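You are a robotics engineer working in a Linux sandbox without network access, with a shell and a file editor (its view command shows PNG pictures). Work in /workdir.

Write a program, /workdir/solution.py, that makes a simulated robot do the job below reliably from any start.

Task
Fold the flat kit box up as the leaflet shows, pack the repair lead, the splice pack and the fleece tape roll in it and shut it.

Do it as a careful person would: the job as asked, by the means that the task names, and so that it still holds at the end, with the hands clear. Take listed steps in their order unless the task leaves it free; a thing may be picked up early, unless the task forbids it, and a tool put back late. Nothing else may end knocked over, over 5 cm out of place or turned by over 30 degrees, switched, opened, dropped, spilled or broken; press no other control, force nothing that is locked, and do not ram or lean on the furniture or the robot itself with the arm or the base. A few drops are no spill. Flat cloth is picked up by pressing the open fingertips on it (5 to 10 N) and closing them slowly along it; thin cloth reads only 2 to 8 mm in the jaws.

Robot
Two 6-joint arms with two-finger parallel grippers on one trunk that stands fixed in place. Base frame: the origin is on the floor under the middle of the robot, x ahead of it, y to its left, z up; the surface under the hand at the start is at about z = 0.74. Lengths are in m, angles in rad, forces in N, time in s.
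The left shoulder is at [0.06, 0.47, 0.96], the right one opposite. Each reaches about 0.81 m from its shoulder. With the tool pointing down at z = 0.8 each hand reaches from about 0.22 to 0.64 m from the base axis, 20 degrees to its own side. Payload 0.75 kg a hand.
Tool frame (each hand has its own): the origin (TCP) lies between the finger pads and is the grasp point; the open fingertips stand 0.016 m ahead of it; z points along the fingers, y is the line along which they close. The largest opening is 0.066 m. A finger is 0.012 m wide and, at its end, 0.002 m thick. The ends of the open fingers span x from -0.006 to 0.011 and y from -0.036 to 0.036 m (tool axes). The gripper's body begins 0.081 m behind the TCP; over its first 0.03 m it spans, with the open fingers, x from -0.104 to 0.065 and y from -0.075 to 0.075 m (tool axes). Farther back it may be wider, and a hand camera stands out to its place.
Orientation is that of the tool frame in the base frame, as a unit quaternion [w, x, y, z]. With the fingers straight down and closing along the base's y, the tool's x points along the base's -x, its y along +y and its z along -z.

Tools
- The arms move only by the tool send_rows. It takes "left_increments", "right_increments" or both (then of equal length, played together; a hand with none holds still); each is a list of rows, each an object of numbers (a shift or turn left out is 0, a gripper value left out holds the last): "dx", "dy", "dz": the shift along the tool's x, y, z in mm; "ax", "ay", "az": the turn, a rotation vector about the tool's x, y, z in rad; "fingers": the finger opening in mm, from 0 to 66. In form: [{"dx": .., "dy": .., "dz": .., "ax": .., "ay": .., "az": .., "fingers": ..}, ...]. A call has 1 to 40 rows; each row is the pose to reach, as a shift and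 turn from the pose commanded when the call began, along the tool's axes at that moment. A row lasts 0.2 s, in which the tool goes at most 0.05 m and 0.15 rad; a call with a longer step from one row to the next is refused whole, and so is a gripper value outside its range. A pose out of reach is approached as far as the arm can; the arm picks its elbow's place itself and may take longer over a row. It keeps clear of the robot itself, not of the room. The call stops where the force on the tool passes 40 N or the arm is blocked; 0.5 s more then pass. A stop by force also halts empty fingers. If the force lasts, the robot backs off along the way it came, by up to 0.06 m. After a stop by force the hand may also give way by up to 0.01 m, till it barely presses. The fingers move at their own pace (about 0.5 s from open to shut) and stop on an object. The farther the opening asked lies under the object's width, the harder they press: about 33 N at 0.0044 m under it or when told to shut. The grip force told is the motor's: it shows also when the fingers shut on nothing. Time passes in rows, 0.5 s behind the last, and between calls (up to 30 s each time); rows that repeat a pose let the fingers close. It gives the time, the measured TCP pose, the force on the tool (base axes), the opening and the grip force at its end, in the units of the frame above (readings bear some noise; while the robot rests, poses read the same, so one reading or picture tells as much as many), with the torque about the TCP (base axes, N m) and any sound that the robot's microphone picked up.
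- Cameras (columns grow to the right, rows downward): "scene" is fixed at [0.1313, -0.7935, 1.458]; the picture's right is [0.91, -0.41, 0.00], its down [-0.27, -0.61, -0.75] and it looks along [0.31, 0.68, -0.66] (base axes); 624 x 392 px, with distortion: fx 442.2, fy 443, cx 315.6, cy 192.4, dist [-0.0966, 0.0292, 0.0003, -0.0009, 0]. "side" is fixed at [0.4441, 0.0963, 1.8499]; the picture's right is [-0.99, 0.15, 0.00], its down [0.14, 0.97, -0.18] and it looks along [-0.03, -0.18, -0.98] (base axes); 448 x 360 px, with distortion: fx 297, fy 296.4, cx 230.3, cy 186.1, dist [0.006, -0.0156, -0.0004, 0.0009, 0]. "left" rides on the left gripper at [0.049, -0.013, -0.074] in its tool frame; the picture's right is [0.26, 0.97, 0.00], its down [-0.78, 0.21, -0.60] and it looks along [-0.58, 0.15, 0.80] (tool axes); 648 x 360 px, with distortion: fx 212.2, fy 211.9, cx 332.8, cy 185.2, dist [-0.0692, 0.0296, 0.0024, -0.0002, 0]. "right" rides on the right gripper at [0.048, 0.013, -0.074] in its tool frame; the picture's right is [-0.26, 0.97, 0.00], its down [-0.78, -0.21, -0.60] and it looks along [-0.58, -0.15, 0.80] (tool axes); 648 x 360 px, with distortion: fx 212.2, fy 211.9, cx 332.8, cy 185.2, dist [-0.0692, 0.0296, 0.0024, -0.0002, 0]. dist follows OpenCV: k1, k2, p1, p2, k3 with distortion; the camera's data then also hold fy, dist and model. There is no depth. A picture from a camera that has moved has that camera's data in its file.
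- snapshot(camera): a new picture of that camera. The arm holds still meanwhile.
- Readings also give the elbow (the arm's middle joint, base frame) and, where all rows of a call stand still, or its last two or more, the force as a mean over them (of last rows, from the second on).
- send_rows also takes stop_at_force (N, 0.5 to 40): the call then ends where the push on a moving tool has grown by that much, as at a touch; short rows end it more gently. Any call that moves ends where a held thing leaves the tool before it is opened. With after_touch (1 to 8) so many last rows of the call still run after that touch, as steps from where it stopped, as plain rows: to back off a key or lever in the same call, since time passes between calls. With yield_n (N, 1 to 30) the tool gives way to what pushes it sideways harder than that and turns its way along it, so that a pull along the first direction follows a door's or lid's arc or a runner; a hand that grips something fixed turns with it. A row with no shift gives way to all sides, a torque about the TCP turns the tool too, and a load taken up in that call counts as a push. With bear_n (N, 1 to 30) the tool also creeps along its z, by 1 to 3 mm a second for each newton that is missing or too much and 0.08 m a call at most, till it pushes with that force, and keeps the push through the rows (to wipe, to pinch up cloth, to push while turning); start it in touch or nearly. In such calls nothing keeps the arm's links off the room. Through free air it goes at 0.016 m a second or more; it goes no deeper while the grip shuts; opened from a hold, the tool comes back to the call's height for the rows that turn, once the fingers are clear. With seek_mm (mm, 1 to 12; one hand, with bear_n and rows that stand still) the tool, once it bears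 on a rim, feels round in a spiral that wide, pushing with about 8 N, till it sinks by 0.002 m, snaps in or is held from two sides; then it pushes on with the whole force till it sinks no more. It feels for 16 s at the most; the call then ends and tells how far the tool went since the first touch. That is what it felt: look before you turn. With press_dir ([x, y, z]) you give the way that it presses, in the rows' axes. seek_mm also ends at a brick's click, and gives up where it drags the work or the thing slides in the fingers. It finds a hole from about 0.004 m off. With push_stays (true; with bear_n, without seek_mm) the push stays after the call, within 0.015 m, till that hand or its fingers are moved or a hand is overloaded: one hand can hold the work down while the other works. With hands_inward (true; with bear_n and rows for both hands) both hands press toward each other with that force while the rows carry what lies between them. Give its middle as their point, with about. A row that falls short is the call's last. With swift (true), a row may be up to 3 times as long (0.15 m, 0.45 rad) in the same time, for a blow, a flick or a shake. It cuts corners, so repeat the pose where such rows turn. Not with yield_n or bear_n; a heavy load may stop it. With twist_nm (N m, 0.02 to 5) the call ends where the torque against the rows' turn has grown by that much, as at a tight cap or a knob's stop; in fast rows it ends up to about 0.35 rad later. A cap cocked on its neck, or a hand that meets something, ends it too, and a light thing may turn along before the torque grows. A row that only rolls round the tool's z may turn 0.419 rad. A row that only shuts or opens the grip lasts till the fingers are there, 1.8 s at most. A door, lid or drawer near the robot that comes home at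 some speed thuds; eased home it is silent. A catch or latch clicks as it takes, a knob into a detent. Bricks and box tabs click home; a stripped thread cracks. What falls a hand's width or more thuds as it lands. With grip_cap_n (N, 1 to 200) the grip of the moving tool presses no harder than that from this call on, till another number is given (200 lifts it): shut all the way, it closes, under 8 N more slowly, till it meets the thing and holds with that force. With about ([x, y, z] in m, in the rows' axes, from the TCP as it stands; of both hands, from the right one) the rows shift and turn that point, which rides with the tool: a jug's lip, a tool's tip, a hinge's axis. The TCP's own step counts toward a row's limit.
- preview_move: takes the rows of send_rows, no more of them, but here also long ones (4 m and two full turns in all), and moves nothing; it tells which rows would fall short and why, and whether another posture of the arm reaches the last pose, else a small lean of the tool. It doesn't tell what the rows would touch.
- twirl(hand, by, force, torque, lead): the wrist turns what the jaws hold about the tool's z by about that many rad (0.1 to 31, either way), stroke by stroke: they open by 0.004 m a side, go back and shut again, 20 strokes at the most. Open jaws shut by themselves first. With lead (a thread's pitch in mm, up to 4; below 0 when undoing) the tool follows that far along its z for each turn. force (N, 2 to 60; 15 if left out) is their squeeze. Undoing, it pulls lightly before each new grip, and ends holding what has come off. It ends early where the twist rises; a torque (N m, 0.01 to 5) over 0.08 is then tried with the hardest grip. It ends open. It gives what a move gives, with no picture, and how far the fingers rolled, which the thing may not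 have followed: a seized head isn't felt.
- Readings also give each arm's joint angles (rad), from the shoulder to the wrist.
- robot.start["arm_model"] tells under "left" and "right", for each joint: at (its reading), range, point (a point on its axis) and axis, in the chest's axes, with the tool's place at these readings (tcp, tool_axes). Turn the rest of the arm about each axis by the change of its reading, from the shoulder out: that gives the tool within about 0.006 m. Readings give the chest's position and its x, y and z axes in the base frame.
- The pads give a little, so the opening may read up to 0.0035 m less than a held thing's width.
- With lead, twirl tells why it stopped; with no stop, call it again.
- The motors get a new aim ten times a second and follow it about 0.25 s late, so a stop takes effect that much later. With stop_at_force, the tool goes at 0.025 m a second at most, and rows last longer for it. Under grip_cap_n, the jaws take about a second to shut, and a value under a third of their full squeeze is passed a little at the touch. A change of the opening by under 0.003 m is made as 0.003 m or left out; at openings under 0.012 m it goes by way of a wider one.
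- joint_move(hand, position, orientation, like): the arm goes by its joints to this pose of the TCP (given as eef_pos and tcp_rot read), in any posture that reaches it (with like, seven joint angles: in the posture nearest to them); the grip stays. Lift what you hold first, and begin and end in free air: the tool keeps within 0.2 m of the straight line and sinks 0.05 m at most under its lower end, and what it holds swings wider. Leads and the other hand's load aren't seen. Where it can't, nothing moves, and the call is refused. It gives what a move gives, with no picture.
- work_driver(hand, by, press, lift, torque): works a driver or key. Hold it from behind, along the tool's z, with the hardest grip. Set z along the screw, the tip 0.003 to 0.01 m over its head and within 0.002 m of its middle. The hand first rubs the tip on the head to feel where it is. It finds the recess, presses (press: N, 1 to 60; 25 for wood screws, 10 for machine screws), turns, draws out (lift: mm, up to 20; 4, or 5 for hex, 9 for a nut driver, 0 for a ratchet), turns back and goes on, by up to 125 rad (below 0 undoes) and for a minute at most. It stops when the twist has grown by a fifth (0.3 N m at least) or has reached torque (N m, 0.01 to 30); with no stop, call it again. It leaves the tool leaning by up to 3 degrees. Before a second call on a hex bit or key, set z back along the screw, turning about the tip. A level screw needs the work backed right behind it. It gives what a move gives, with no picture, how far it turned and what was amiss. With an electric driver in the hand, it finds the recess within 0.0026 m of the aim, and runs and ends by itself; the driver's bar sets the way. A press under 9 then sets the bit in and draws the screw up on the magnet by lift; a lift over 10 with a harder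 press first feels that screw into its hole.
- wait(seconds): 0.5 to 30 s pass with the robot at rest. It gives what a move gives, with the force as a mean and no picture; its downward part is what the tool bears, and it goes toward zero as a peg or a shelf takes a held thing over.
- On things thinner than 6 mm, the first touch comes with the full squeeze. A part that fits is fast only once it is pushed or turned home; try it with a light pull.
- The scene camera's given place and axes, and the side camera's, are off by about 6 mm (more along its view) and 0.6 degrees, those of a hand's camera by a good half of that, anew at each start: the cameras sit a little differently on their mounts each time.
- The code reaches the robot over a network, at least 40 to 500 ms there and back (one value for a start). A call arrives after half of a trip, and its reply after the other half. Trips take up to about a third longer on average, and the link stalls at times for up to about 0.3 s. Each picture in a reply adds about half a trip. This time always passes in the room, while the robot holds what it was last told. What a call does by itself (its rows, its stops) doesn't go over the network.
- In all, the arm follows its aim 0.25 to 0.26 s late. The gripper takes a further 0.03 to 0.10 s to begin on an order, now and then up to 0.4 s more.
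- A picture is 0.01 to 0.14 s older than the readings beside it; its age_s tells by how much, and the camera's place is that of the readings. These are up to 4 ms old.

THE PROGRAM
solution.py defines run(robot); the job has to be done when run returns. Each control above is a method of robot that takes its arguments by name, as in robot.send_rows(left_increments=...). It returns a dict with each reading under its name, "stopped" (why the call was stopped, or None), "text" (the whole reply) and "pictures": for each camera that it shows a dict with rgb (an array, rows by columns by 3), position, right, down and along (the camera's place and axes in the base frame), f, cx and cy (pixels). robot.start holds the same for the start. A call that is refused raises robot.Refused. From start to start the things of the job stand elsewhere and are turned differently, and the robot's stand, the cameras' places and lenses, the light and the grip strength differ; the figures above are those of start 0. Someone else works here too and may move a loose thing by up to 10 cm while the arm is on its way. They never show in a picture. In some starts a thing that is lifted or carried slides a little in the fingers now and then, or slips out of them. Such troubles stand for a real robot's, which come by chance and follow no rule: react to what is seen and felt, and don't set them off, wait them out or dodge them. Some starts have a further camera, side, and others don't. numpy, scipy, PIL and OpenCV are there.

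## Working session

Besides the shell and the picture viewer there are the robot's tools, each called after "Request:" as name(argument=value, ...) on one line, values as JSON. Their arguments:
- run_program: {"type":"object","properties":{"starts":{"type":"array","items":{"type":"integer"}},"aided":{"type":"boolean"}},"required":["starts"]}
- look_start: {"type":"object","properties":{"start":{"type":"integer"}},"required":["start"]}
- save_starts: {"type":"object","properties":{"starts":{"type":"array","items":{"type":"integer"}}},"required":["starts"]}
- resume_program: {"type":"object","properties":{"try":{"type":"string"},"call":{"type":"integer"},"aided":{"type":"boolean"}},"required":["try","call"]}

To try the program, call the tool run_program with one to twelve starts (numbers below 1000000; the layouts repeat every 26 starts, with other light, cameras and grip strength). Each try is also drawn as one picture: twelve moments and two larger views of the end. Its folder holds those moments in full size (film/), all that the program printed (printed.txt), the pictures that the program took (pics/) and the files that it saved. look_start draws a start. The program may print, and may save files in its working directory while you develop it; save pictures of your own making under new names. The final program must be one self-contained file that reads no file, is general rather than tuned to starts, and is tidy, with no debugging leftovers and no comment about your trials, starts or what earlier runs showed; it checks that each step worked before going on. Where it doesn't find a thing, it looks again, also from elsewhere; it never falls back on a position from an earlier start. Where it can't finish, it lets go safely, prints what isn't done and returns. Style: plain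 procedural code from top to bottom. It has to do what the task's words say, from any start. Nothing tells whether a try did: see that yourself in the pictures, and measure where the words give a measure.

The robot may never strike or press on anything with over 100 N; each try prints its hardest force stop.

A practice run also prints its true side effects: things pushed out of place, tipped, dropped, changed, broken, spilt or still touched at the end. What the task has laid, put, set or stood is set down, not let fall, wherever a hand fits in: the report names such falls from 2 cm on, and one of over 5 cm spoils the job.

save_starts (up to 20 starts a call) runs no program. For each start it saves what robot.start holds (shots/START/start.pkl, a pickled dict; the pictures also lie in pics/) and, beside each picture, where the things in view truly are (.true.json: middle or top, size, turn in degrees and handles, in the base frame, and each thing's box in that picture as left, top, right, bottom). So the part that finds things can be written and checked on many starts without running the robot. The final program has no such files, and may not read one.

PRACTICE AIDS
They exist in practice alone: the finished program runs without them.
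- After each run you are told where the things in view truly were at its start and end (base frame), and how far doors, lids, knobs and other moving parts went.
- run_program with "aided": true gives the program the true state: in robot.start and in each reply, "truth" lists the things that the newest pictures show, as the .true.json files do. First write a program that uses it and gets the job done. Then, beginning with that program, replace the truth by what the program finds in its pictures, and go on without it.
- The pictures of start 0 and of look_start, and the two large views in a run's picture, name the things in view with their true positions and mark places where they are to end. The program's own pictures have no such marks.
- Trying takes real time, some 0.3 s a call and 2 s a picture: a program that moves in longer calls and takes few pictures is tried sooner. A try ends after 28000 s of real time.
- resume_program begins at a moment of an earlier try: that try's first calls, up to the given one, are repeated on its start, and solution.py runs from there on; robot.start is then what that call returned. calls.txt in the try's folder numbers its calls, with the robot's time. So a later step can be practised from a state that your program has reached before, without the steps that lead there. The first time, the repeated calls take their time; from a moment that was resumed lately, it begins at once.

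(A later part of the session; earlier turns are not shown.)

```bash
cd /workdir && cat src/geo.py src/mot.py
```

```text
"""Folds the flat kit box, packs the repair lead, the splice pack and the fleece tape roll in it, and shuts it."""
import pickle, time
import re

import cv2
import numpy as np
from scipy.spatial.transform import Rotation as Rot

HANDS = ('left', 'right')
SIGN = {'left': -1.0, 'right': 1.0}
SHOULDER = {'left': np.array([0.06, 0.47, 0.96]), 'right': np.array([0.06, -0.47, 0.96])}
TABLE = 0.74
CARD = 0.003
# All that is known so far: readings, calibration, the hands' aims, the box and its creases, the things.
W = {}
LOG = []
np.set_printoptions(suppress=True, linewidth=200, precision=2)


def vec(*a):
    return np.array(a, float)


def unit(v):
    return np.asarray(v, float) / np.linalg.norm(v)


def rv(v):
    """The rotation matrix of a rotation vector."""
    return cv2.Rodrigues(np.asarray(v, float))[0]


def rx(a):
    return rv([a, 0, 0])


def ry(a):
    return rv([0, a, 0])


def rz(a):
    return rv([0, 0, a])


def rotvec(R):
    return Rot.from_matrix(R).as_rotvec()


def fk(h, q):
    """The tool's place and axes at these joint angles."""
    s = SIGN[h]
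    upper = rz(s * q[0]) @ ry(q[1])
    fore = upper @ ry(q[2])
    wrist = fore @ rz(s * q[3]) @ ry(q[4])
    return SHOULDER[h] + upper @ [0.06, 0, 0.3] + fore[:, 2] * 0.3 + wrist[:, 2] * 0.1997, wrist @ rz(s * q[5])


def ik(h, p, R):
    """The joint angles that give the tool this place and these axes."""
    s = SIGN[h]
    w = p - R[:, 2] * 0.1997 - SHOULDER[h]
    upper, knee = np.hypot(0.06, 0.3), np.arctan2(0.06, 0.3)
    heading = np.arctan2(w[1], w[0])
    bend = np.arccos(np.clip((w @ w - upper ** 2 - 0.09) / (0.6 * upper), -1, 1))
    lean = np.arctan2(np.hypot(w[0], w[1]), w[2]) - np.arctan2(0.3 * np.sin(bend), upper + 0.3 * np.cos(bend))
    M = (rz(heading) @ ry(lean + bend)).T @ R
    return vec(s * heading, lean - knee, bend + knee, s * np.arctan2(M[1, 2], M[0, 2]),
               np.arccos(np.clip(M[2, 2], -1, 1)), s * np.arctan2(M[2, 1], -M[2, 0]))


def stretch(h, p, R):
    """How far the wrist lies from the shoulder."""
    return np.linalg.norm(p - R[:, 2] * 0.1997 - SHOULDER[h])


def read(h, r=None):
    r = r or W['now']
    q = r[h + '_tcp_rot']
    return np.array(r[h + '_eef_pos']), Rot.from_quat([q[1], q[2], q[3], q[0]]).as_matrix()


def read_joints(h, r=None):
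    return np.array((r or W['now'])[h + '_joint angles'])[[0, 1, 3, 4, 5, 6]]


def project(pic, q):
    """The pixels of points given in the camera's axes."""
    z = np.maximum(q[..., 2], 1e-3)
    x, y = q[..., 0] / z, q[..., 1] / z
    k1, k2, p1, p2, k3 = pic['dist']
    r2 = np.minimum(x * x + y * y, 6)
    g = 1 + r2 * (k1 + r2 * (k2 + r2 * k3))
    return np.stack([pic['f'] * (x * g + 2 * p1 * x * y + p2 * (r2 + 2 * x * x)) + pic['cx'],
                     pic['fy'] * (y * g + p1 * (r2 + 2 * y * y) + 2 * p2 * x * y) + pic['cy']], -1)


def in_view(pic, q, uv, border=3):
    rows, cols = pic['rgb'].shape[:2]
    return ((q[..., 2] > 0.02) & (np.hypot(q[..., 0], q[..., 1]) < 2.3 * q[..., 2]) & (uv[..., 0] > border)
            & (uv[..., 0] < cols - 1 - border) & (uv[..., 1] > border) & (uv[..., 1] < rows - 1 - border))


def sample(image, uv):
    uv = uv.astype(np.float32)
    return cv2.remap(image, uv[..., 0], uv[..., 1], cv2.INTER_LINEAR, borderMode=cv2.BORDER_REPLICATE)


def jacobian(h, q):
    p, R = fk(h, q)
    moved = [fk(h, q + e * 1e-5) for e in np.eye(6)]
    return np.array([np.r_[p1 - p, rotvec(R1 @ R.T)] for p1, R1 in moved]).T * 1e5
TIP = vec(0.0035, 0, 0.016)
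LAG = np.array([[4, 28, 10, 4, 6, 4], [-4, -12, -10, -4, -4, -4]]) / 1e3
UP = vec(0, 0, 1)
STIFFNESS = vec(200, 260, 280, 100, 100, 20)


def aim(z, x):
    """Tool axes with this z, and x as near this one as can be."""
    z = unit(z)
    y = unit(np.cross(z, x))
    return np.c_[np.cross(y, z), y, z]


def send(paths, **options):
    """Plays the hands' poses; a stop because card gave way between the fingers only interrupts them."""
    count = max(len(path) for path in paths.values())
    paths = {h: path + path[-1:] * (count - len(path)) for h, path in paths.items()}
    while any(paths.values()):
        args = {}
        for h, path in paths.items():
            p0, R0 = W['cmd'][h]
            rows = [np.r_[R0.T @ (p - p0) * 1e3, rotvec(R0.T @ R), np.clip(fingers, 0, 66)] for p, R, fingers in path[:40]]
            args[h + '_increments'] = [dict(zip(('dx', 'dy', 'dz', 'ax', 'ay', 'az', 'fingers'), map(float, row))) for row in rows]
        r = W['now'] = W['robot'].send_rows(**args, **options)
        W['cmd'].update({h: path[:40][-1][:2] for h, path in paths.items()})
        note_move(r, options)
        W['clicks'] += r['text'].count('click')
        if not r['stopped'] and 'out of reach' not in r['text']:
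            paths = {h: path[40:] for h, path in paths.items()}
            continue
        W['cmd'].update({h: read(h) for h in paths})
        gave = re.search(r'row (\d+).*left the tool', r['stopped'] or '')
        if not gave or W['load']:
            for h in paths:
                W['push'][h], W['aim'][h] = np.zeros(3), (*tip(h), W['aim'][h][2])
            return False
        for h, path in paths.items():
            rest = path[min(int(gave[1]), len(path) - 1):]
            paths[h] = [blend((*read(h), rest[0][2]), rest[0], t) for t in (0.35, 0.7)] + rest
    return True


def tip(h):
    """Where the fingertips truly are, and their axes."""
    p, R = fk(h, bent(read_joints(h), W['cal'][h]))
    return p + R @ TIP, R


def motor_joints(h, p, R):
    """The joint readings at which the fingertips truly have this pose."""
    q = ik(h, p - R @ TIP, R)
    return 2 * q - bent(q - W['cal'][h][:6], W['cal'][h]) - W['cal'][h][:6]


def blend(a, b, t):
    return a[0] + (b[0] - a[0]) * t, rv(rotvec(b[1] @ a[1].T) * t) @ a[1], a[2] + (b[2] - a[2]) * t


def between(a, b, step, turn):
    n = int(max(np.linalg.norm(b[0] - a[0]) / step, np.linalg.norm(rotvec(b[1] @ a[1].T)) / turn)) + 1
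    return [blend(a, b, t) for t in np.arange(1, n + 1) / n]


def wrist_way(h, a, b, step, turn):
    """The poses from one to another; a wide turn goes the way round that the wrist's range allows."""
    if np.linalg.norm(rotvec(b[1] @ a[1].T)) < 2:
        return between(a, b, step, turn)
    middle = (a[0] + b[0]) / 2, fk(h, (motor_joints(h, *a[:2]) + motor_joints(h, *b[:2])) / 2)[1], b[2]
    return between(a, middle, step, turn) + between(middle, b, step, turn)


def strain(h, q, force):
    """How far each joint's aim must lead for the fingertips to exert this force."""
    return jacobian(h, q).T @ np.r_[force, np.cross(fk(h, q)[1] @ TIP, force)] / STIFFNESS if force.any() else 0


def follow(routes, step=0.025, turn=0.1, push=None, **options):
    """Moves the fingertips through poses (place, axes, opening in mm), leading each joint by its friction."""
    paths, before = {}, {h: read_joints(h) for h in routes}
    for h, route in routes.items():
        path, last, sent = [], W['aim'][h], (*W['cmd'][h], W['aim'][h][2])
        q0 = motor_joints(h, *last[:2])
        q0 = q0 + strain(h, q0, W['push'][h])
        W['push'][h] = (push or {}).get(h, W['push'][h])
        for goal in route:
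            goal = (goal[0], last[1] if goal[1] is None else goal[1], last[2] if goal[2] is None else goal[2])
            for p, R, fingers in wrist_way(h, last, goal, step, turn):
                q = motor_joints(h, p, R)
                q = q + strain(h, q, W['push'][h])
                way = W['way'][h] = np.clip(W['way'][h] + (q - q0) / 0.002, -1, 1)
                lag = W['lag'][h]
                pose = (*fk(h, q - (lag[0] * (1 - way) + lag[1] * (1 + way)) / 2), fingers)
                path += between(sent, pose, 0.048, 0.145)
                q0, sent = q, pose
            last = goal
        paths[h], W['aim'][h] = path, last
    done = send(paths, **options)
    W['moved'] = {h: read_joints(h) - before[h] for h in routes}
    return done


def learn_lag(h):
    """In free air, learns how far each joint trails its command; what friction can't explain is a command that was reset."""
    lag, way = W['lag'][h], W['way'][h]
    seen = read_joints(h) - ik(h, *W['cmd'][h])
    sliding = (np.abs(way) > 0.99) & (W['moved'].get(h, 0) * way > 0.002)
    likely = np.clip(seen, np.where(sliding & (way < 0), LAG[0], LAG[1]) - 0.014, np.where(sliding & (way > 0), LAG[1], LAG[0]) + 0.014)
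    note_resync(seen - likely, h)
    W['cmd'][h] = fk(h, read_joints(h) - likely)
    for j in range(6):
        side = int(way[j] > 0)
        if sliding[j] or (likely[j] - lag[side, j]) * way[j] < 0:
            lag[side, j] += 0.8 * (likely[j] - lag[side, j])


def miss_by(h):
    return tip(h)[0] - W['aim'][h][0]


def correct(h):
    """Makes the next move take up what the hand has missed in free air."""
    learn_lag(h)
    short = motor_joints(h, *W['aim'][h][:2]) - read_joints(h)
    W['way'][h] = np.where(np.abs(short) > 0.0015, np.sign(short), W['way'][h])


def move(h, p, R=None, fingers=None, **options):
    return follow({h: [(p, R, fingers)]}, **options)


def above(pose, mm):
    return (pose[0] + UP * mm / 1e3, *pose[1:])


def land(goals, heights=(26, 16, 8)):
    """Lowers the hands onto their goals in steps that each correct the last."""
    for height in heights:
        if not follow({h: [above(goal, height)] for h, goal in goals.items()}) and W['now']['stopped']:
            return False
        for h in goals:
            correct(h)
    return follow({h: [goal] for h, goal in goals.items()}, step=0.005)


def snap(name):
    r = W['robot'].snapshot(camera=name)
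    note_snap(name, r)
    return prepare(r['pictures'][name], name, W['now'])


def begin(robot):
    W['robot'], W['now'] = robot, robot.start
    W['cal'] = {n: np.zeros(14 if n in HANDS else 6) for n in dict.fromkeys((*HANDS, *robot.start.get('pictures', ())))}
    W['cmd'] = {h: read(h) for h in HANDS}
    W['aim'] = {h: (*tip(h), W['now'][h + '_grip_width'] * 1e3) for h in HANDS}
    W['push'] = {h: np.zeros(3) for h in HANDS}
    W['way'] = {h: np.zeros(6) for h in HANDS}
    W['lag'] = {h: LAG.copy() for h in HANDS}
    W['moved'], W['things'], W['clicks'] = {}, {}, 0
    W['fold'], W['load'] = dict.fromkeys(NAMES[1:], 0.0), None


def take_sides():
    """The hand at the box's front and the hand at its lid."""
    lid_way = rz(W['box'][2])[:, 1]
    W['far'] = 1.0 if rz(W['box'][2])[0, 0] > 0 else -1.0
    return ('left', 'right') if lid_way[1] < 0 else ('right', 'left')


def way(a, b, z):
    """A direction given in the box's axes."""
    return rz(W['box'][2]) @ vec(a * W['far'], b, z)


def at(a, b, z):
    """A place in mm from the middle of the box floor: a away from the robot, b toward the lid, z over the bench."""
    return way(a, b, z) / 1e3 + [W['box'][0], W['box'][1], TABLE]


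def local(p):
    """The place of a point in the terms of at()."""
    return (p - [W['box'][0], W['box'][1], TABLE]) @ rz(W['box'][2]) * 1e3 * [W['far'], 1, 1]


def tool(lean_a, lean_b, side):
    """Tool axes whose fingers point down, leaning by degrees toward +a and +b, the camera at bearing side (0: +a, 90: +b)."""
    t = np.radians([lean_a, lean_b, side])
    return aim(way(np.tan(t[0]), np.tan(t[1]), -1), way(np.cos(t[2]), np.sin(t[2]), 0))


def by_finger(p, R, toward, opening):
    """The pose that puts the tip of the finger on the side toward at p."""
    return p - R[:, 1] * np.sign(R[:, 1] @ toward) * opening / 2e3, R, opening


def bear(h, force):
    """Presses with this force where the hand is."""
    return follow({h: [W['aim'][h]]}, push={h: np.array(force, float)})
```

```bash
cd /workdir && cat src/fold.py
```

```text
def felt(h):
    return np.array(W['now'][h + '_wrist_force']), np.array(W['now'][h + '_moment']), W['now'][h + '_grasp_force']


def opening(h):
    return W['now'][h + '_grip_width'] * 1e3


def pause(seconds):
    W['now'] = W['robot'].wait(seconds=seconds)
    note_wait()


def end_of(h):
    """-1 for the hand at the box's front, +1 for the hand at its lid."""
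    return -1 if h == W['front'] else 1


def other(h):
    return HANDS[h == HANDS[0]]


def rise(hands, height=90):
    routes = {h: [above(W['aim'][h], max(0, height - local(W['aim'][h][0])[2]))] for h in hands}
    follow(routes, 0.04, push={h: np.zeros(3) for h in hands})
    for h in hands:
        learn_lag(h)


def travel(goals, height=110):
    """Lifts the hands, carries them across and lowers them to their goals."""
    routes = {}
    for h, goal in goals.items():
        routes[h] = [above(pose, max(0, height - local(pose[0])[2])) for pose in (W['aim'][h], goal)] + [goal]
    return follow(routes, 0.045, 0.14, push={h: np.zeros(3) for h in goals})


def lookout(h, b=0, apart=150):
    """A pose from which the hand's camera sees the box around b, and that leaves the other hand room there."""
    s = end_of(h)
    p, R = at(0, b + s * apart, 150), tool(0, -s * 15, s * 90)
    return p - unit(p - SHOULDER[h]) * [1.2, 1.2, 0] * max(0, stretch(h, p - R @ TIP, R) - 0.57), R, 66


def refit(pics, ranges):
    fit_box(pics, (), (20, 12, 7), ranges)
    for name, (low, high) in ranges.items():
        find_fold(pics, name, low, high)
    return fit_box(pics, ranges, (6, 4, 3))


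def look(hands, ranges={}):
    """Refits the box to new pictures; ranges gives the creases that have moved and the angles between which they lie."""
    pics, before = [snap(h) for h in hands], (W['box'], dict(W['fold']))
    quality = refit(pics, ranges)
    if quality < 0.45:
        near = W['box'], W['fold']
        W['box'], W['fold'] = before
        seek_box(pics + [snap('scene')])
        again = refit(pics, ranges)
        note_fit(again, ranges)
        if again < quality + 0.05:
            W['box'], W['fold'] = near
        quality = max(quality, again)
    note_fit(quality, ranges)
    return quality


def survey(ranges={}, b=0):
    travel({h: lookout(h, b) for h in HANDS})
    return look(HANDS, ranges)


# The box's stations, in m from the robot's middle toward the hand at its front.
FOLDING, LIFTING, PACKING, BACKED_OFF = 0.05, 0.135, 0.0, -0.08


def station(offset, x=0.40):
    """The box's pose square in front of the robot, so far toward the hand at its front."""
    return vec(x, -offset * SIGN[W['front']], np.round(W['box'][2] / np.pi) * np.pi)


def slide_box(goal, force, front_rows, lid_rows, half_width):
    """Slides the blank under both hands' fingertips."""
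    start, spots = W['box'].copy(), {}
    for h in HANDS:
        rows = np.linspace(*(front_rows if h == W['front'] else lid_rows), 8)
        grid = np.array([(x, y, 3) for x in np.linspace(-half_width, half_width, 8) for y in rows]) / 1e3
        off = [np.linalg.norm((placed(box, grid)[:, :2] - [0.38, -0.2 * SIGN[h]]) * [2, 1], axis=1) for box in (start, goal)]
        spots[h] = grid[np.max(off, 0).argmin()]
    poses = {h: [(placed(box, spots[h]), rz(box[2] - start[2]) @ tool(0, 0, 90 * end_of(h)), 20)
                 for box in np.linspace(start, goal, 8)] for h in HANDS}
    travel({h: above(poses[h][0], 30) for h in HANDS})
    land({h: poses[h][0] for h in HANDS}, (16, 8))
    follow({h: poses[h][:1] for h in HANDS}, push={h: -UP * force for h in HANDS})
    offsets = {h: miss_by(h) for h in HANDS}
    poses = {h: [above(pose, min(0, offsets[h][2] * 1e3)) for pose in poses[h]] for h in HANDS}
    follow({h: poses[h][1:] for h in HANDS}, step=0.015)
    follow({h: [(poses[h][-1][0] + (offsets[h] - miss_by(h)) * [1, 1, 0], None, None)] for h in HANDS}, step=0.005)
    rise(HANDS)
    W['box'] = goal


def stands_at(goal):
    return np.abs((W['box'] - goal) / [0.012, 0.018, 0.06]).max() < 1


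def keep_station(offset, x=0.40):
    """Slides the blank to where the hands can work on it."""
    goal, flat = station(offset, x), max(W['fold'].values()) < 10
    for force in (11, 13, 15, 17, 13, 15):
        if not stands_at(goal):
            slide_box(goal, force, *(((-170, -20), (190, 330), 70) if flat else ((-20, 0), (240, 260), 10)))
            survey()
    return stands_at(goal)


def jaws(crease, tilt, width, inset):
    """The pose with one fingertip on the card behind a crease, and the other toward its flap, raised by tilt degrees."""
    out = way(*crease['out'], 0)
    R = rv(np.cross(out, UP) * np.radians(tilt)) @ tool(0, 0, -90)
    return by_finger(at(*crease['place'], 3) - out * inset / 1e3, R, -out, width)


def feel_bench(h, crease, width, inset):
    """With the inner finger bearing on the card, tilts the hand till the outer one touches the bench."""
    axis, moments = np.cross(way(*crease['out'], 0), UP), []
    for tilt in np.r_[-0.5, -1, np.arange(-1.5, -5.1, -0.33)]:
        move(h, *jaws(crease, tilt, width, inset))
        moments.append(felt(h)[1] @ axis)
        if len(moments) > 2 and moments[-1] > np.median(moments[1:-1]) + 0.25:
            break
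    note('bench %.1f' % tilt, h)
    return tilt


def prise(h, name, force):
    """Clamps a flat flap between its edge and a fingertip that bears on the card behind its crease, and rocks it up."""
    crease, start = CREASES[name], np.radians(max(W['fold'][name], 0))
    length = crease['length']
    inset = 60 - length * np.cos(start)
    travel({h: above(jaws(crease, 1, 66, inset), 60), other(h): lookout(other(h), crease['place'][1], 300)}, 90)
    land({h: jaws(crease, 1, 66, inset)})
    bear(h, -UP * force)
    first, slack = feel_bench(h, crease, 66, inset), 0
    for tilts in ([first] * 7, np.r_[np.linspace(first, 2, 4), 4, 6, 8], np.linspace(10, 22, 6), np.linspace(25, 42, 7)):
        widths = inset * np.cos(np.radians(tilts)) + np.sqrt(length ** 2 - (inset * np.sin(np.radians(tilts))) ** 2) + slack
        done = follow({h: [(*jaws(crease, tilt, width, inset)[:2], width - 18) for tilt, width in zip(tilts, widths)]},
                      push={h: -UP * force}, grip_cap_n=15)
        slack += opening(h) - widths[-1] - 1
        note('prise %.0f %.1f P%.0f' % (tilts[-1], slack, force), h)
        force -= max(0, np.linalg.norm(felt(h)[0]) - 34) + 6 * (tilts[-1] > 20)
        if not done or slack < -inset - 9:
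            break
    if done:
        follow({h: [jaws(crease, tilts[-1] * 0.8, width, inset) for width in np.linspace(opening(h), 66, 4)]}, push={h: -UP * 7})
    let_go(h, 66)


def let_go(h, width):
    follow({h: [(W['aim'][h][0], None, width)] * 2}, push={h: np.zeros(3)})
    rise([h], 80)


def lever(h, name):
    """Pins a flat flap to the bench, and swings the rest of the box up about its crease by a side wall."""
    crease, holder = CREASES[name], other(h)
    out, (side, b, lean, share) = way(*crease['out'], 0), crease['handle']
    pivot, axis = at(*crease['place'], 1.5), np.cross(UP, out)
    pin = at(*crease['place'], 5) + out * 0.013, tool(*crease['lean']), 0
    travel({h: lookout(h, b, 260)})
    if grip_wall(holder, side, b, lean):
        travel({h: above(pin, 60)}, 80)
        land({h: pin}, (16, 8))
        bear(h, -UP * 16)
        p, R, _ = W['aim'][holder]
        arc = [(pivot + rv(axis * t) @ (p - pivot) + UP * 0.004 * t, rv(axis * t * share) @ R, 0)
               for t in np.radians(np.linspace(0, crease.get('swing', 45), 10))]
        follow({holder: arc}, step=0.015)
        note('lever %s' % peek(h), holder)
        pause(6)
        follow({holder: arc[:-4:-1]}, step=0.015)
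        follow({h: [(pin[0] + out * 0.03 - pin[1][:, 2] * 0.06, None, None)]}, push={h: np.zeros(3)})
        learn_lag(h)
        follow({holder: arc[-4::-1]}, step=0.015)
    let_go(holder, 30)


def press_home(h, normal, within=0.001):
    """Raises the push along a normal until the fingertips have got where they were sent."""
    for attempt in range(3):
        short = -miss_by(h) @ normal
        if short < within:
            return
        q = read_joints(h)
        give = (jacobian(h, q)[:3] @ strain(h, q, normal)) @ normal
        bear(h, W['push'][h] + normal * min(0.9 * short / give, 4))


def sweep(h, name, top):
    """Takes a raised flap's edge with the inside of one finger, and carries it over to the angle top."""
    crease, start = CREASES[name], W['fold'][name]
    out, length, (a, b) = way(*crease['out'], 0), crease['length'], crease['place']
    R = tool(*crease['lean'])

    def pose(angle, r, lower=0):
        c, s = np.cos(np.radians(angle)), np.sin(np.radians(angle))
        return by_finger(at(a, b, max(1.5 + r * s - 1.5 * c - lower, 0.5) + 5 * abs(R[2, 0])) + out * (r * c + 1.5 * s) / 1e3, R, out, 66)

    def normal(angle):
        return UP * np.cos(np.radians(angle)) - out * np.sin(np.radians(angle))
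    first = pose(start, length, 15)
    clear = (first[0] + out * (0.008 + start / 1e4), R, 66)
    travel({h: above(clear, 45)}, 80)
    land({h: clear}, (20, 9))
    if start < 55:
        follow({h: [first]}, step=0.004, push={h: -out * 8})
        follow({h: [pose(t, length, 12) for t in np.arange(start, 55, 6)]}, step=0.008, push={h: UP * 2 - out * 8})
        note('lift %s' % peek(other(h)), h)
    for low, high in ((55, 80), (80, 110), (110, 140), (140, 180)):
        angles = np.linspace(low, min(high, top), 5)[1:]
        if low < top and start < high:
            follow({h: [pose(t, length - 12) for t in angles]}, step=0.008, push={h: normal(angles.mean()) * 4})
    press_home(h, normal(top))
    note('top %s' % peek(other(h)), h)
    pause(10)
    back = [pose(t, length - 12) for t in np.arange(top - 15, top * 0.6 - 25, -15)]
    follow({h: back + [(back[-1][0] + out * 0.012, R, 66)]}, push={h: np.zeros(3)})
    rise([h], 70)


def crease_up(h, name, top, enough):
    """Bends a flap far over, so that it springs back to the angle wanted."""
    crease = CREASES[name]
    for attempt in range(10):
        if W['fold'][name] > enough:
            return True
        keep_station(*crease['station'])
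        if W['fold'][name] < 13:
            lever(h, name) if 'handle' in crease else prise(h, name, (25, 27, 23)[attempt % 3])
            ranges = {name: (0, 40)}
        else:
            travel({h: lookout(h, crease['hold'], 230)})
            hold_down(other(h), -12 * crease['out'][0], crease['hold'], 20)
            sweep(h, name, top)
            travel({h: lookout(h, crease['hold'], 230)}, 70)
            ranges = {name: (0, 104), **{NAMES[k]: (-28, 0) for k in family([name])[1:]}}
            W['fold'].update({ear: -13 for ear in ranges if ear != name})
        survey(ranges, crease['view'])
    return False


def hold_down(h, a, b, force=18):
    """Presses the card onto the bench with both fingertips, leaning away from the other hand."""
    pose = at(a, b, 5.5), tool(0, -end_of(h) * 35, end_of(h) * 90), 60
    travel({h: above(pose, 60)})
    for push in (force, force - 3, force - 6):
        if land({h: pose}, (16, 8)) and bear(h, -UP * push / 2) and bear(h, -UP * push):
            break


def fold_ear(h, name, top):
    """Sweeps an ear inward with the tip of the outer finger, low down so that the side wall stays as it is."""
    e, s = end_of(h), PANELS[PANELS[name][0]][2][0]
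    R = tool(0, -e * 35, e * 90)

    def pose(angle, z=13):
        t = np.radians(angle)
        return by_finger(at(s * (103 - 46 * np.sin(t) + 2 * np.cos(t)), e * (102 + 46 * np.cos(t) + 2 * np.sin(t)), z), R, way(s, 0, 0), 66)
    start = np.clip(W['fold'][name] - 26, -60, -30)
    travel({h: pose(start, 70)}, 80)
    land({h: pose(start)}, (45, 20, 10))
    follow({h: [pose(k) for k in np.linspace(start, top, 20)]}, step=0.01)
    pause(10)
    follow({h: [pose(k) for k in np.arange(top - 20, 40, -20)] + [pose(40), pose(40, 70)]}, step=0.02)
    note('ear %s' % peek(h), h)


def right_side(h, s):
    """Nudges a side wall upright again."""
    e = end_of(h)

    def pose(a, z):
        return by_finger(at(s * a, e * 40, z), tool(0, -e * 30, e * 90), way(s, 0, 0), 66)
    travel({h: pose(126, 70)}, 80)
    land({h: pose(126, 30)}, (15,))
    follow({h: [pose(101, 30), pose(101, 30)]}, step=0.008, push={h: way(-s * 8, 0, 0)})
    note('side %s' % peek(h), h)
    follow({h: [pose(124, 30), pose(124, 70)]}, push={h: np.zeros(3)})


def grip_wall(h, s, b, lean=30):
    """Takes a raised side wall between the fingers."""
    pose = at(s * 103, b, 24), tool(0, -end_of(h) * lean, end_of(h) * 90), 36
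    travel({h: above(pose, 50)})
    land({h: pose}, (20, 8))
    follow({h: [(pose[0], None, 0)] * 4}, grip_cap_n=200)
    note('wall', h)
    return 1 < opening(h) < 5


def roll_point(front, bend, r):
    """Where (b, z) the inner wall's outer face lies r mm from its crease, with the front wall and the roll at these angles."""
    t = np.radians([front, front + min(bend, 90), front + bend])
    return vec(-101.5, 1.5) + vec(-np.cos(t) @ [48, 6.7, r] - 1.5 * np.sin(t[2]), np.sin(t) @ [48, 6.7, r] - 1.5 * np.cos(t[2]))


def pusher(point, lean, width, a=0):
    """The pose that puts the tip of the finger toward the lid at (b, z), the hand leaning to the front."""
    return by_finger(at(a, *point), tool(0, lean, 180), way(0, 1, 0), width)


def lifter(point, a=0):
    """The pose that puts the tip of the lower finger at (b, z), so that its inner face is a ramp."""
    return by_finger(at(a, *point), tool(0, 45, 180), way(0, -1, 0), 66)


def raise_front(h):
    """Slips a finger under the inner wall's end while the other hand tilts the box, and bends the front wall up."""
    holder = other(h)
    travel({h: above(lifter((-224, 9), -10), 55), holder: lookout(holder, 0, 200)}, 90)
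    land({h: lifter((-224, 9), -10)}, (20, 10))
    if grip_wall(holder, -1, 45):
        held = W['aim'][holder]
        follow({holder: [above(held, 46)]}, step=0.008)
        note('tilt %s' % peek(h), h)
        move(h, *lifter((-184, 9), -10), step=0.005)
        note('under %s' % peek(h), h)
        follow({h: [lifter((-184, 24), -10)], holder: [held]}, step=0.004, push={holder: -UP * 8})
        note('down %s' % peek(holder), h)
        follow({h: [lifter(roll_point(front, 0, 27)) for front in range(20, 86, 8)]}, step=0.008)
        note('raise %s' % peek(holder), h)
        pause(4)
        follow({h: [lifter(roll_point(front, 0, 27)) for front in (70, 55, 40, 25)] + [lifter((-225, 40))]})
    let_go(holder, 30)


def stand_front(h):
    """Pushes the half-raised front wall upright against the ears."""
    start = int(W['fold']['front']) - 12
    travel({h: pusher((-225, roll_point(start, 0, 45.5)[1] - 14), 42, 0)}, 130)
    correct(h)
    follow({h: [pusher(roll_point(front, 0, 45.5) + [6, -14], 42, 0) for front in np.linspace(start, 65, 5)]}, step=0.008)
    note('stand %s' % peek(other(h)), h)
    follow({h: [pusher(roll_point(front, 0, r), 42, 0) for front, r in ((76, 30), (84, 24), (91, 24))]}, step=0.008, push={h: way(0, 3, 0)})
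    note('stand %s' % peek(other(h)), h)


def roll_front(h):
    """Rolls the inner wall over the ears and down into the box, with the other finger outside the front wall."""
    for bend, r, force in [(15, 24, 7), (30, 24, 8), (45, 24, 8), (60, 28, 8), (75, 32, 8), (90, 35, 8),
                           (105, 36, 8), (120, 36, 8), (135, 35, 8), (150, 34, 6)]:
        point, t = roll_point(91, bend, r), np.radians(min(bend, 100))
        lean = np.clip(np.degrees(np.arctan2(point[1] - 41, point[0] + 103)), -8, 42)
        width = (point[0] + 103) * np.cos(np.radians(lean)) + (point[1] - (41 if lean > -8 else 50)) * np.sin(np.radians(lean))
        width += max(0, 75 - bend) / 4
        p, R, _ = pusher(point, lean, width)
        follow({h: [(p, R, max(0, width - max(0, bend - 80) / 25))]}, step=0.004,
               push={h: way(0, max(force * np.cos(t), 6), -force * np.sin(t))}, grip_cap_n=200)
        note('roll %d %.0f %s' % (bend, width, peek(other(h))), h)


def lock_front(h):
    """Pinches the inner wall against the front wall and rocks it, so that its tabs ride over the floor and into their slots."""
    def pose(z, width, lean=0):
        return by_finger(at(0, -97, z), tool(0, lean, 180), way(0, -1, 0), width)
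    W['clicks'] = 0
    follow({h: [pose(20, 33, -4), pose(9, 36)]}, step=0.004, push={h: way(0, 3, 0)})
    for width in (28, 22, 16, 10, 0):
        follow({h: [(*pose(9, max(width, 10))[:2], width)] * 3}, step=0.004)
        note('close %d %s' % (width, peek(other(h))), h)
    for lean in (3, 6, 9, 12, 0, -4, -8) * 6:
        if W['clicks'] < 2 and (lean <= 3 or opening(h) > 9.3):
            follow({h: [(*pose(9, max(opening(h) - 3, 8), lean)[:2], 0)] * 3}, step=0.004)
            note('lean %d %s' % (lean, peek(other(h))), h)
    follow({h: [(*pose(9, 8)[:2], 0)]}, step=0.004)
    return W['clicks'] >= 2


# For each flap: the way it lies, its length and a place on its crease (mm), the lean of the hand that sweeps it, where the
# card is held down and looked at, the box's station meanwhile, and the grip on a side wall by which it is levered.
CREASES = {
    'near side': dict(out=(-1, 0), length=48.4, place=(-101.5, -50), lean=(7, 28, -90), hold=5, view=0,
                      station=(FOLDING, 0.43)),
    'far side': dict(out=(1, 0), length=48.4, place=(101.5, -50), lean=(-7, 28, -90), hold=5, view=0,
                     station=(FOLDING, 0.40), handle=(-1, 45, 30, 1)),
    'near wing': dict(out=(-1, 0), length=40.3, place=(-97, 250), lean=(7, -28, 90), hold=195, view=190,
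                      station=(LIFTING, 0.435), handle=(1, -50, 0, 1)),
    'far wing': dict(out=(1, 0), length=40.3, place=(97, 250), lean=(-7, -28, 90), hold=195, view=190,
                     station=(LIFTING, 0.40), handle=(-1, -10, 15, 1)),
    'flap': dict(out=(0, 1), length=42, place=(0, 342.7), lean=(0, -18, 180), hold=215, view=240,
                 station=(LIFTING, 0.40), handle=(-1, 25, 30, 0.6), swing=40)}
```

```bash
cd /workdir && cat src/lid.py src/job.py
```

```text
def lid_point(back, lid, r, inward=-1.5):
    """Where (b, z) a point lies that is r mm along the lid from its crease and so far inward of it."""
    t = np.radians([back, back + lid])
    return vec(101.5, 1.5) + vec(np.cos(t) @ [48.2, r] - inward * np.sin(t[1]), np.sin(t) @ [48.2, r] + inward * np.cos(t[1]))


def lid_pusher(point, lean):
    """The pose that puts both fingertips at (b, z), the hand reaching in from behind the lid."""
    return at(0, *point), tool(0, -lean, 90), 50


def front_grip(lean, width=0):
    return at(0, -98.2 - lean * 0.23, 13 + max(lean, 0) * 0.1), tool(0, lean, 180), width


def grip_front(h):
    travel({h: above(front_grip(0, 40), 65)})
    land({h: front_grip(0, 40)}, (45, 20, 8))
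    follow({h: [front_grip(0)] * 4}, grip_cap_n=200)
    note('front', h)
    return 6 < opening(h) < 13


def raise_lid(h):
    """Slips the fingers under the lid's end while the other hand tilts the box, and swings the lid and the back wall upright."""
    holder, start = other(h), lid_pusher((400, 22), 45)
    travel({h: above(start, 40), holder: lookout(holder)}, 80)
    land({h: start}, (15,))
    if not grip_front(holder):
        return False
    move(holder, *front_grip(13), turn=0.04)
    move(h, *lid_pusher((305, 24), 45), step=0.012)
    show('under', h, holder)
    follow({h: [lid_pusher(lid_point(18, 0, 165), 60)], holder: [front_grip(0)]}, step=0.008, turn=0.04)
    for leg in ((26, 34, 42, 50), (60, 70, 80, 90, 98)):
        follow({h: [lid_pusher(lid_point(back, 0, 160), 70) for back in leg]}, step=0.015)
        show('lid', h, holder)
    pause(10)
    follow({h: [lid_pusher(lid_point(back, 0, r), 70) for back, r in ((80, 160), (65, 160), (50, 160), (35, 160), (25, 165), (25, 260))]})
    show('lid', h, holder)
    return True


def carry_box(h, goal):
    """Slides the box by its front wall."""
    steps = []
    for pose in np.linspace(W['box'], goal, 6)[1:]:
        W['box'] = pose
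        steps.append(front_grip(0))
    follow({h: steps}, step=0.012)


def straddle(gape, flap, r=26, slack=0):
    """The pose with one fingertip on the lid, which gapes by so many degrees, and the other r mm down its flap."""
    t = np.radians(flap)
    upper = lid_point(90, 90 - gape, 171)
    lower = lid_point(90, 90 - gape, 193 + r * np.cos(t) + 1.5 * np.sin(t), r * np.sin(t) - 1.5 * np.cos(t))
    span = upper - lower
    return pusher(upper, np.degrees(np.arctan2(span[1], span[0])), np.linalg.norm(span) + slack)


def backstop(z, lean, width):
    """The pose that puts the outer fingertip against the front wall."""
    return by_finger(at(0, -104, z), tool(0, lean, 180), way(0, -1, 0), width)


def shut_lid(h):
    """Swings the lid over until its wings have entered the box, while the other hand keeps the box from sliding."""
    holder, bend = other(h), np.clip(W['fold']['lid'] - 10, 0, 30)
    start = W['fold']['back'] + W['fold']['lid'] - bend - 13
    follow({h: [above(lid_pusher(lid_point(start, bend, 290), 70), 40)]}, 0.04, 0.14)
    learn_lag(h)
    swing = [(start, bend, 260), *[(back, bend, 160) for back in np.linspace(start, 90, 5)]]
    follow({h: [lid_pusher(lid_point(*place), 70 - bend / 3) for place in swing]}, step=0.02)
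    follow({h: [lid_pusher(lid_point(90, lid, 150), 70 - lid / 3) for lid in np.linspace(bend, 30, 4)]}, step=0.012)
    show('60', h, holder)
    stops = ((13, 0, 16), (25, 0, 24), (42, 0, 24), (42, 25, 24), (42, 48, 24), (42, 48, 0))
    follow({holder: [backstop(*stop) for stop in stops]}, step=0.008)
    show('stop', h, holder)
    for lid in (38, 44, 50, 56, 62, 68):
        follow({h: [lid_pusher(lid_point(90, lid, 180 - lid), 70 - lid / 2.7)]}, step=0.008)
        show('lid %d' % lid, h)


def tuck(h):
    """Bends the flap in behind the front wall and presses the lid home, while the other hand backs the box."""
    backer = other(h)
    follow({h: [pusher((-170, 60), 40, 0), pusher((-165, 140), 20, 40), above(straddle(22, 62, slack=18), 40)]})
    learn_lag(h)
    follow({h: [above(straddle(22, 62, slack=18), 15), straddle(16, 62, slack=18)]}, step=0.008)
    show('on', h)
    stop = at(0, 103, 36), tool(0, -45, 90), 60
    follow({backer: [above(W['aim'][backer], 25), (at(0, 135, 95), stop[1], 60), (at(0, 135, 36), None, None)]})
    correct(backer)
    follow({backer: [(at(0, 106, 36), None, None)]}, step=0.006)
    show('stop', backer)
    for gape, flap, r in ((16, 62, 26), (16, 77, 26), (16, 92, 26), (15, 102, 26), (12, 102, 24), (9, 102, 19), (6, 100, 13)):
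        follow({h: [straddle(gape, flap, r)]}, step=0.004, turn=0.06, push={h: way(0, (flap - 62) / 5, 0)})
        show('tuck', h)
    follow({h: [pusher(lid_point(90, 84, 171), 10, 60)]}, step=0.004, turn=0.06, push={h: np.zeros(3)})
    show('off', h)
    if miss_by(h)[2] < 0.012:
        follow({h: [pusher(lid_point(90, 90, 171), 8, 60)]}, step=0.004, push={h: -UP * 8})
    show('home', h)
    pause(15)
    follow({backer: [(at(0, 135, 40), None, None)]})
    rise(HANDS, 120)
    show('free', h)


def lid_is_shut():
    """Looks at the box from both ends, and notes how its lid stands."""
    travel({h: lookout(h, 0, 230) for h in HANDS}, 200)
    pics, options = [snap(h) for h in HANDS], []
    fit_box(pics, (), (20, 12, 7), ['back'])
    for back, flap in ((88, 87), (70, 65), (60, 65), (50, 65), (40, 65)):
        W['fold'].update(back=back, flap=flap)
        options.append((find_fold(pics, 'lid', 0, 96), dict(W['fold'])))
    W['fold'] = max(options, key=lambda option: option[0])[1]
    fit_box(pics, ('back', 'lid'), (9, 6, 4, 3))
    note_fit(1, ('back', 'lid'))
    if any(spot(name, pics, W['box'][:2], (140, 140)) for name in ('repair lead', 'fleece tape roll')):
        W['fold'].update(back=40, lid=0, flap=65)
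    return W['fold']['back'] > 80 and W['fold']['back'] + W['fold']['lid'] > 176


def find_box():
    """Finds the blank, and calibrates the arms and their cameras on its outline."""
    pics = [prepare(pic, name, W['now']) for name, pic in W['now']['pictures'].items()]
    W['box'] = find_blank(pics)
    if W['box'] is not None:
        calibrate(pics, (30, 25, 20, 12, 8, 5, 4, 3, 3))
    W['aim'] = {h: (*tip(h), 66) for h in HANDS}
    for x, y, z, yaw, roll, pitch in ((0.36, 0.2, 0.92, 1.5, 0, 0), (0.46, 0.16, 0.88, 2.2, 0.2, 0.3), (0.36, 0.16, 0.86, 0.6, -0.3, 0.1),
                                      (0.40, 0.2, 0.90, 1.5, 0.5, 0.3), (0.40, 0.16, 0.85, 1.5, -0.5, 0)):
        follow({h: [(vec(x, -SIGN[h] * y, z), rz(SIGN[h] * yaw) @ ry(-pitch) @ rx(SIGN[h] * roll) @ np.diag([-1.0, 1, -1]), 66)]
                for h in HANDS}, 0.04, 0.13)
        for h in HANDS:
            learn_lag(h)
        pics += [snap(h) for h in HANDS]
    if W['box'] is None:
        W['box'] = find_blank(pics)
        if W['box'] is None:
            return False
        calibrate(pics, (30, 25))
    misses = calibrate(pics, (20, 12, 8, 5, 4, 3, 3, 3))
    note_cal(misses)
    W['aim'] = {h: (*tip(h), 66) for h in HANDS}
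    W['front'], W['back'] = take_sides()
    return len(misses) > 8 and np.median([miss for _, _, miss in misses]) < 1


def make_room():
    search(list(THINGS))
    clear_way(False)
    survey()
    return keep_station(FOLDING, 0.43) and clear_way(True)


def fold_sides():
    survey()
    return crease_up(W['front'], 'near side', 144, 78) and crease_up(W['front'], 'far side', 151, 78)


def fold_ears():
    for h, end in ((W['front'], ' front ear'), (W['back'], ' back ear')):
        for attempt in range(4):
            open_ears = [side + end for side in ('near', 'far') if W['fold'][side + end] < 68]
            if not open_ears:
                break
            if attempt == 3:
                return False
            keep_station(FOLDING)
            travel({h: lookout(h, 0, 260)})
            hold_down(other(h), 0, -end_of(h) * 40)
            for name in open_ears:
                fold_ear(h, name, 140 if h == W['front'] else 152)
            if h == W['back']:
                right_side(h, 1)
                right_side(h, -1)
            travel({h: lookout(h, 0, 200)}, 70)
            survey({'near side': (60, 96), 'far side': (60, 96), **dict.fromkeys(open_ears, (-30, 104))})
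    return True


def fold_front():
    h = W['front']
    for attempt in range(4):
        keep_station(FOLDING)
        if W['fold']['front'] > 25:
            break
        raise_front(h)
        survey({'front': (0, 70)})
    travel({h: lookout(h, 0, 260)}, 130)
    if W['fold']['front'] <= 25 or not grip_wall(other(h), -1, 45):
        return False
    stand_front(h)
    roll_front(h)
    locked = lock_front(h)
    for hand in HANDS:
        move(hand, W['aim'][hand][0], None, 30, push={hand: np.zeros(3)})
    rise(HANDS)
    W['fold'].update({'front': 90, 'top': 82, 'inner': 98, 'near side': 90, 'far side': 90, 'near front ear': 90, 'far front ear': 90})
    survey()
    return locked


def fold_lid_flaps():
    h = W['back']
    return crease_up(h, 'near wing', 153, 85) and crease_up(h, 'far wing', 153, 85) and crease_up(h, 'flap', 105, 50)


def lift_lid():
    h, holder = W['back'], W['front']
    for attempt in range(3):
        keep_station(FOLDING)
        raised = raise_lid(h)
        follow({h: [(at(0, 440, 170), None, None)]})
        step_aside(h)
        if raised:
            carry_box(holder, station(PACKING))
        let_go(holder, 36)
        shift_box(PACKING)
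        if W['fold']['back'] > 25:
            return True
    return False


def pack_things():
    tape_end = 1 if local(approach(W['things'].get('fleece tape roll', (0.4, -0.4)))[1])[1] > 0 else -1
    W['ends'] = {'fleece tape roll': tape_end, 'splice pack': -tape_end}
    vain_searches = 0
    for attempt in range(20):
        name = next((name for name in THINGS if not packed(name)), None)
        if not name:
            return True
        for h in HANDS:
            if name not in W['things'] or h != approach(W['things'][name])[0]:
                step_aside(h)
        if not inspect(name) or crowded(name):
            in_front = name in W['things'] and local(approach(W['things'][name])[1])[1] < 0
            shift_box(BACKED_OFF if in_front else LIFTING)
            set_aside(name)
            shift_box(PACKING)
            vain_searches += name not in W['things']
            if vain_searches == 3:
                return False
            continue
        h = None if packed(name) else pick(name)
        if h:
            step_aside(other(h))
            look([other(h)])
            put(h, name, slot(name, h), 3)
            check_box(h, name)
    return False


def shut_box():
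    h, holder = W['back'], W['front']
    for attempt in range(5):
        if W['fold']['back'] + W['fold']['lid'] < 150:
            shift_box(PACKING)
            if W['fold']['back'] < 20 and not lift_lid():
                return False
            if not grip_front(holder):
                let_go(holder, 36)
                continue
            shut_lid(h)
        tuck(holder)
        if lid_is_shut():
            return True
    return False


STEPS = (('find the box', find_box), ('make room for the blank', make_room), ('fold the sides up', fold_sides),
         ('fold the ears in', fold_ears), ('roll the front wall and lock it', fold_front),
         ('crease the wings and the flap', fold_lid_flaps), ('raise the back wall and the lid', lift_lid),
         ('pack the three things', pack_things), ('shut the lid', shut_box))


def stand_clear():
    """Opens the fingers and takes both hands away from the work."""
    for h in HANDS:
        let_go(h, min(opening(h) + 25, 66))
        step_aside(h)


def run(robot):
    begin(robot)
    done = 0
    try:
        while done < len(STEPS) and STEPS[done][1]():
            done += 1
    except robot.Refused as refusal:
        print('A move was refused:', refusal)
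    if done:
        stand_clear()
    if done < len(STEPS):
        print('Not done: ' + '; '.join(what for what, _ in STEPS[done:]))
    else:
        print('The box is folded, packed and shut.')
```

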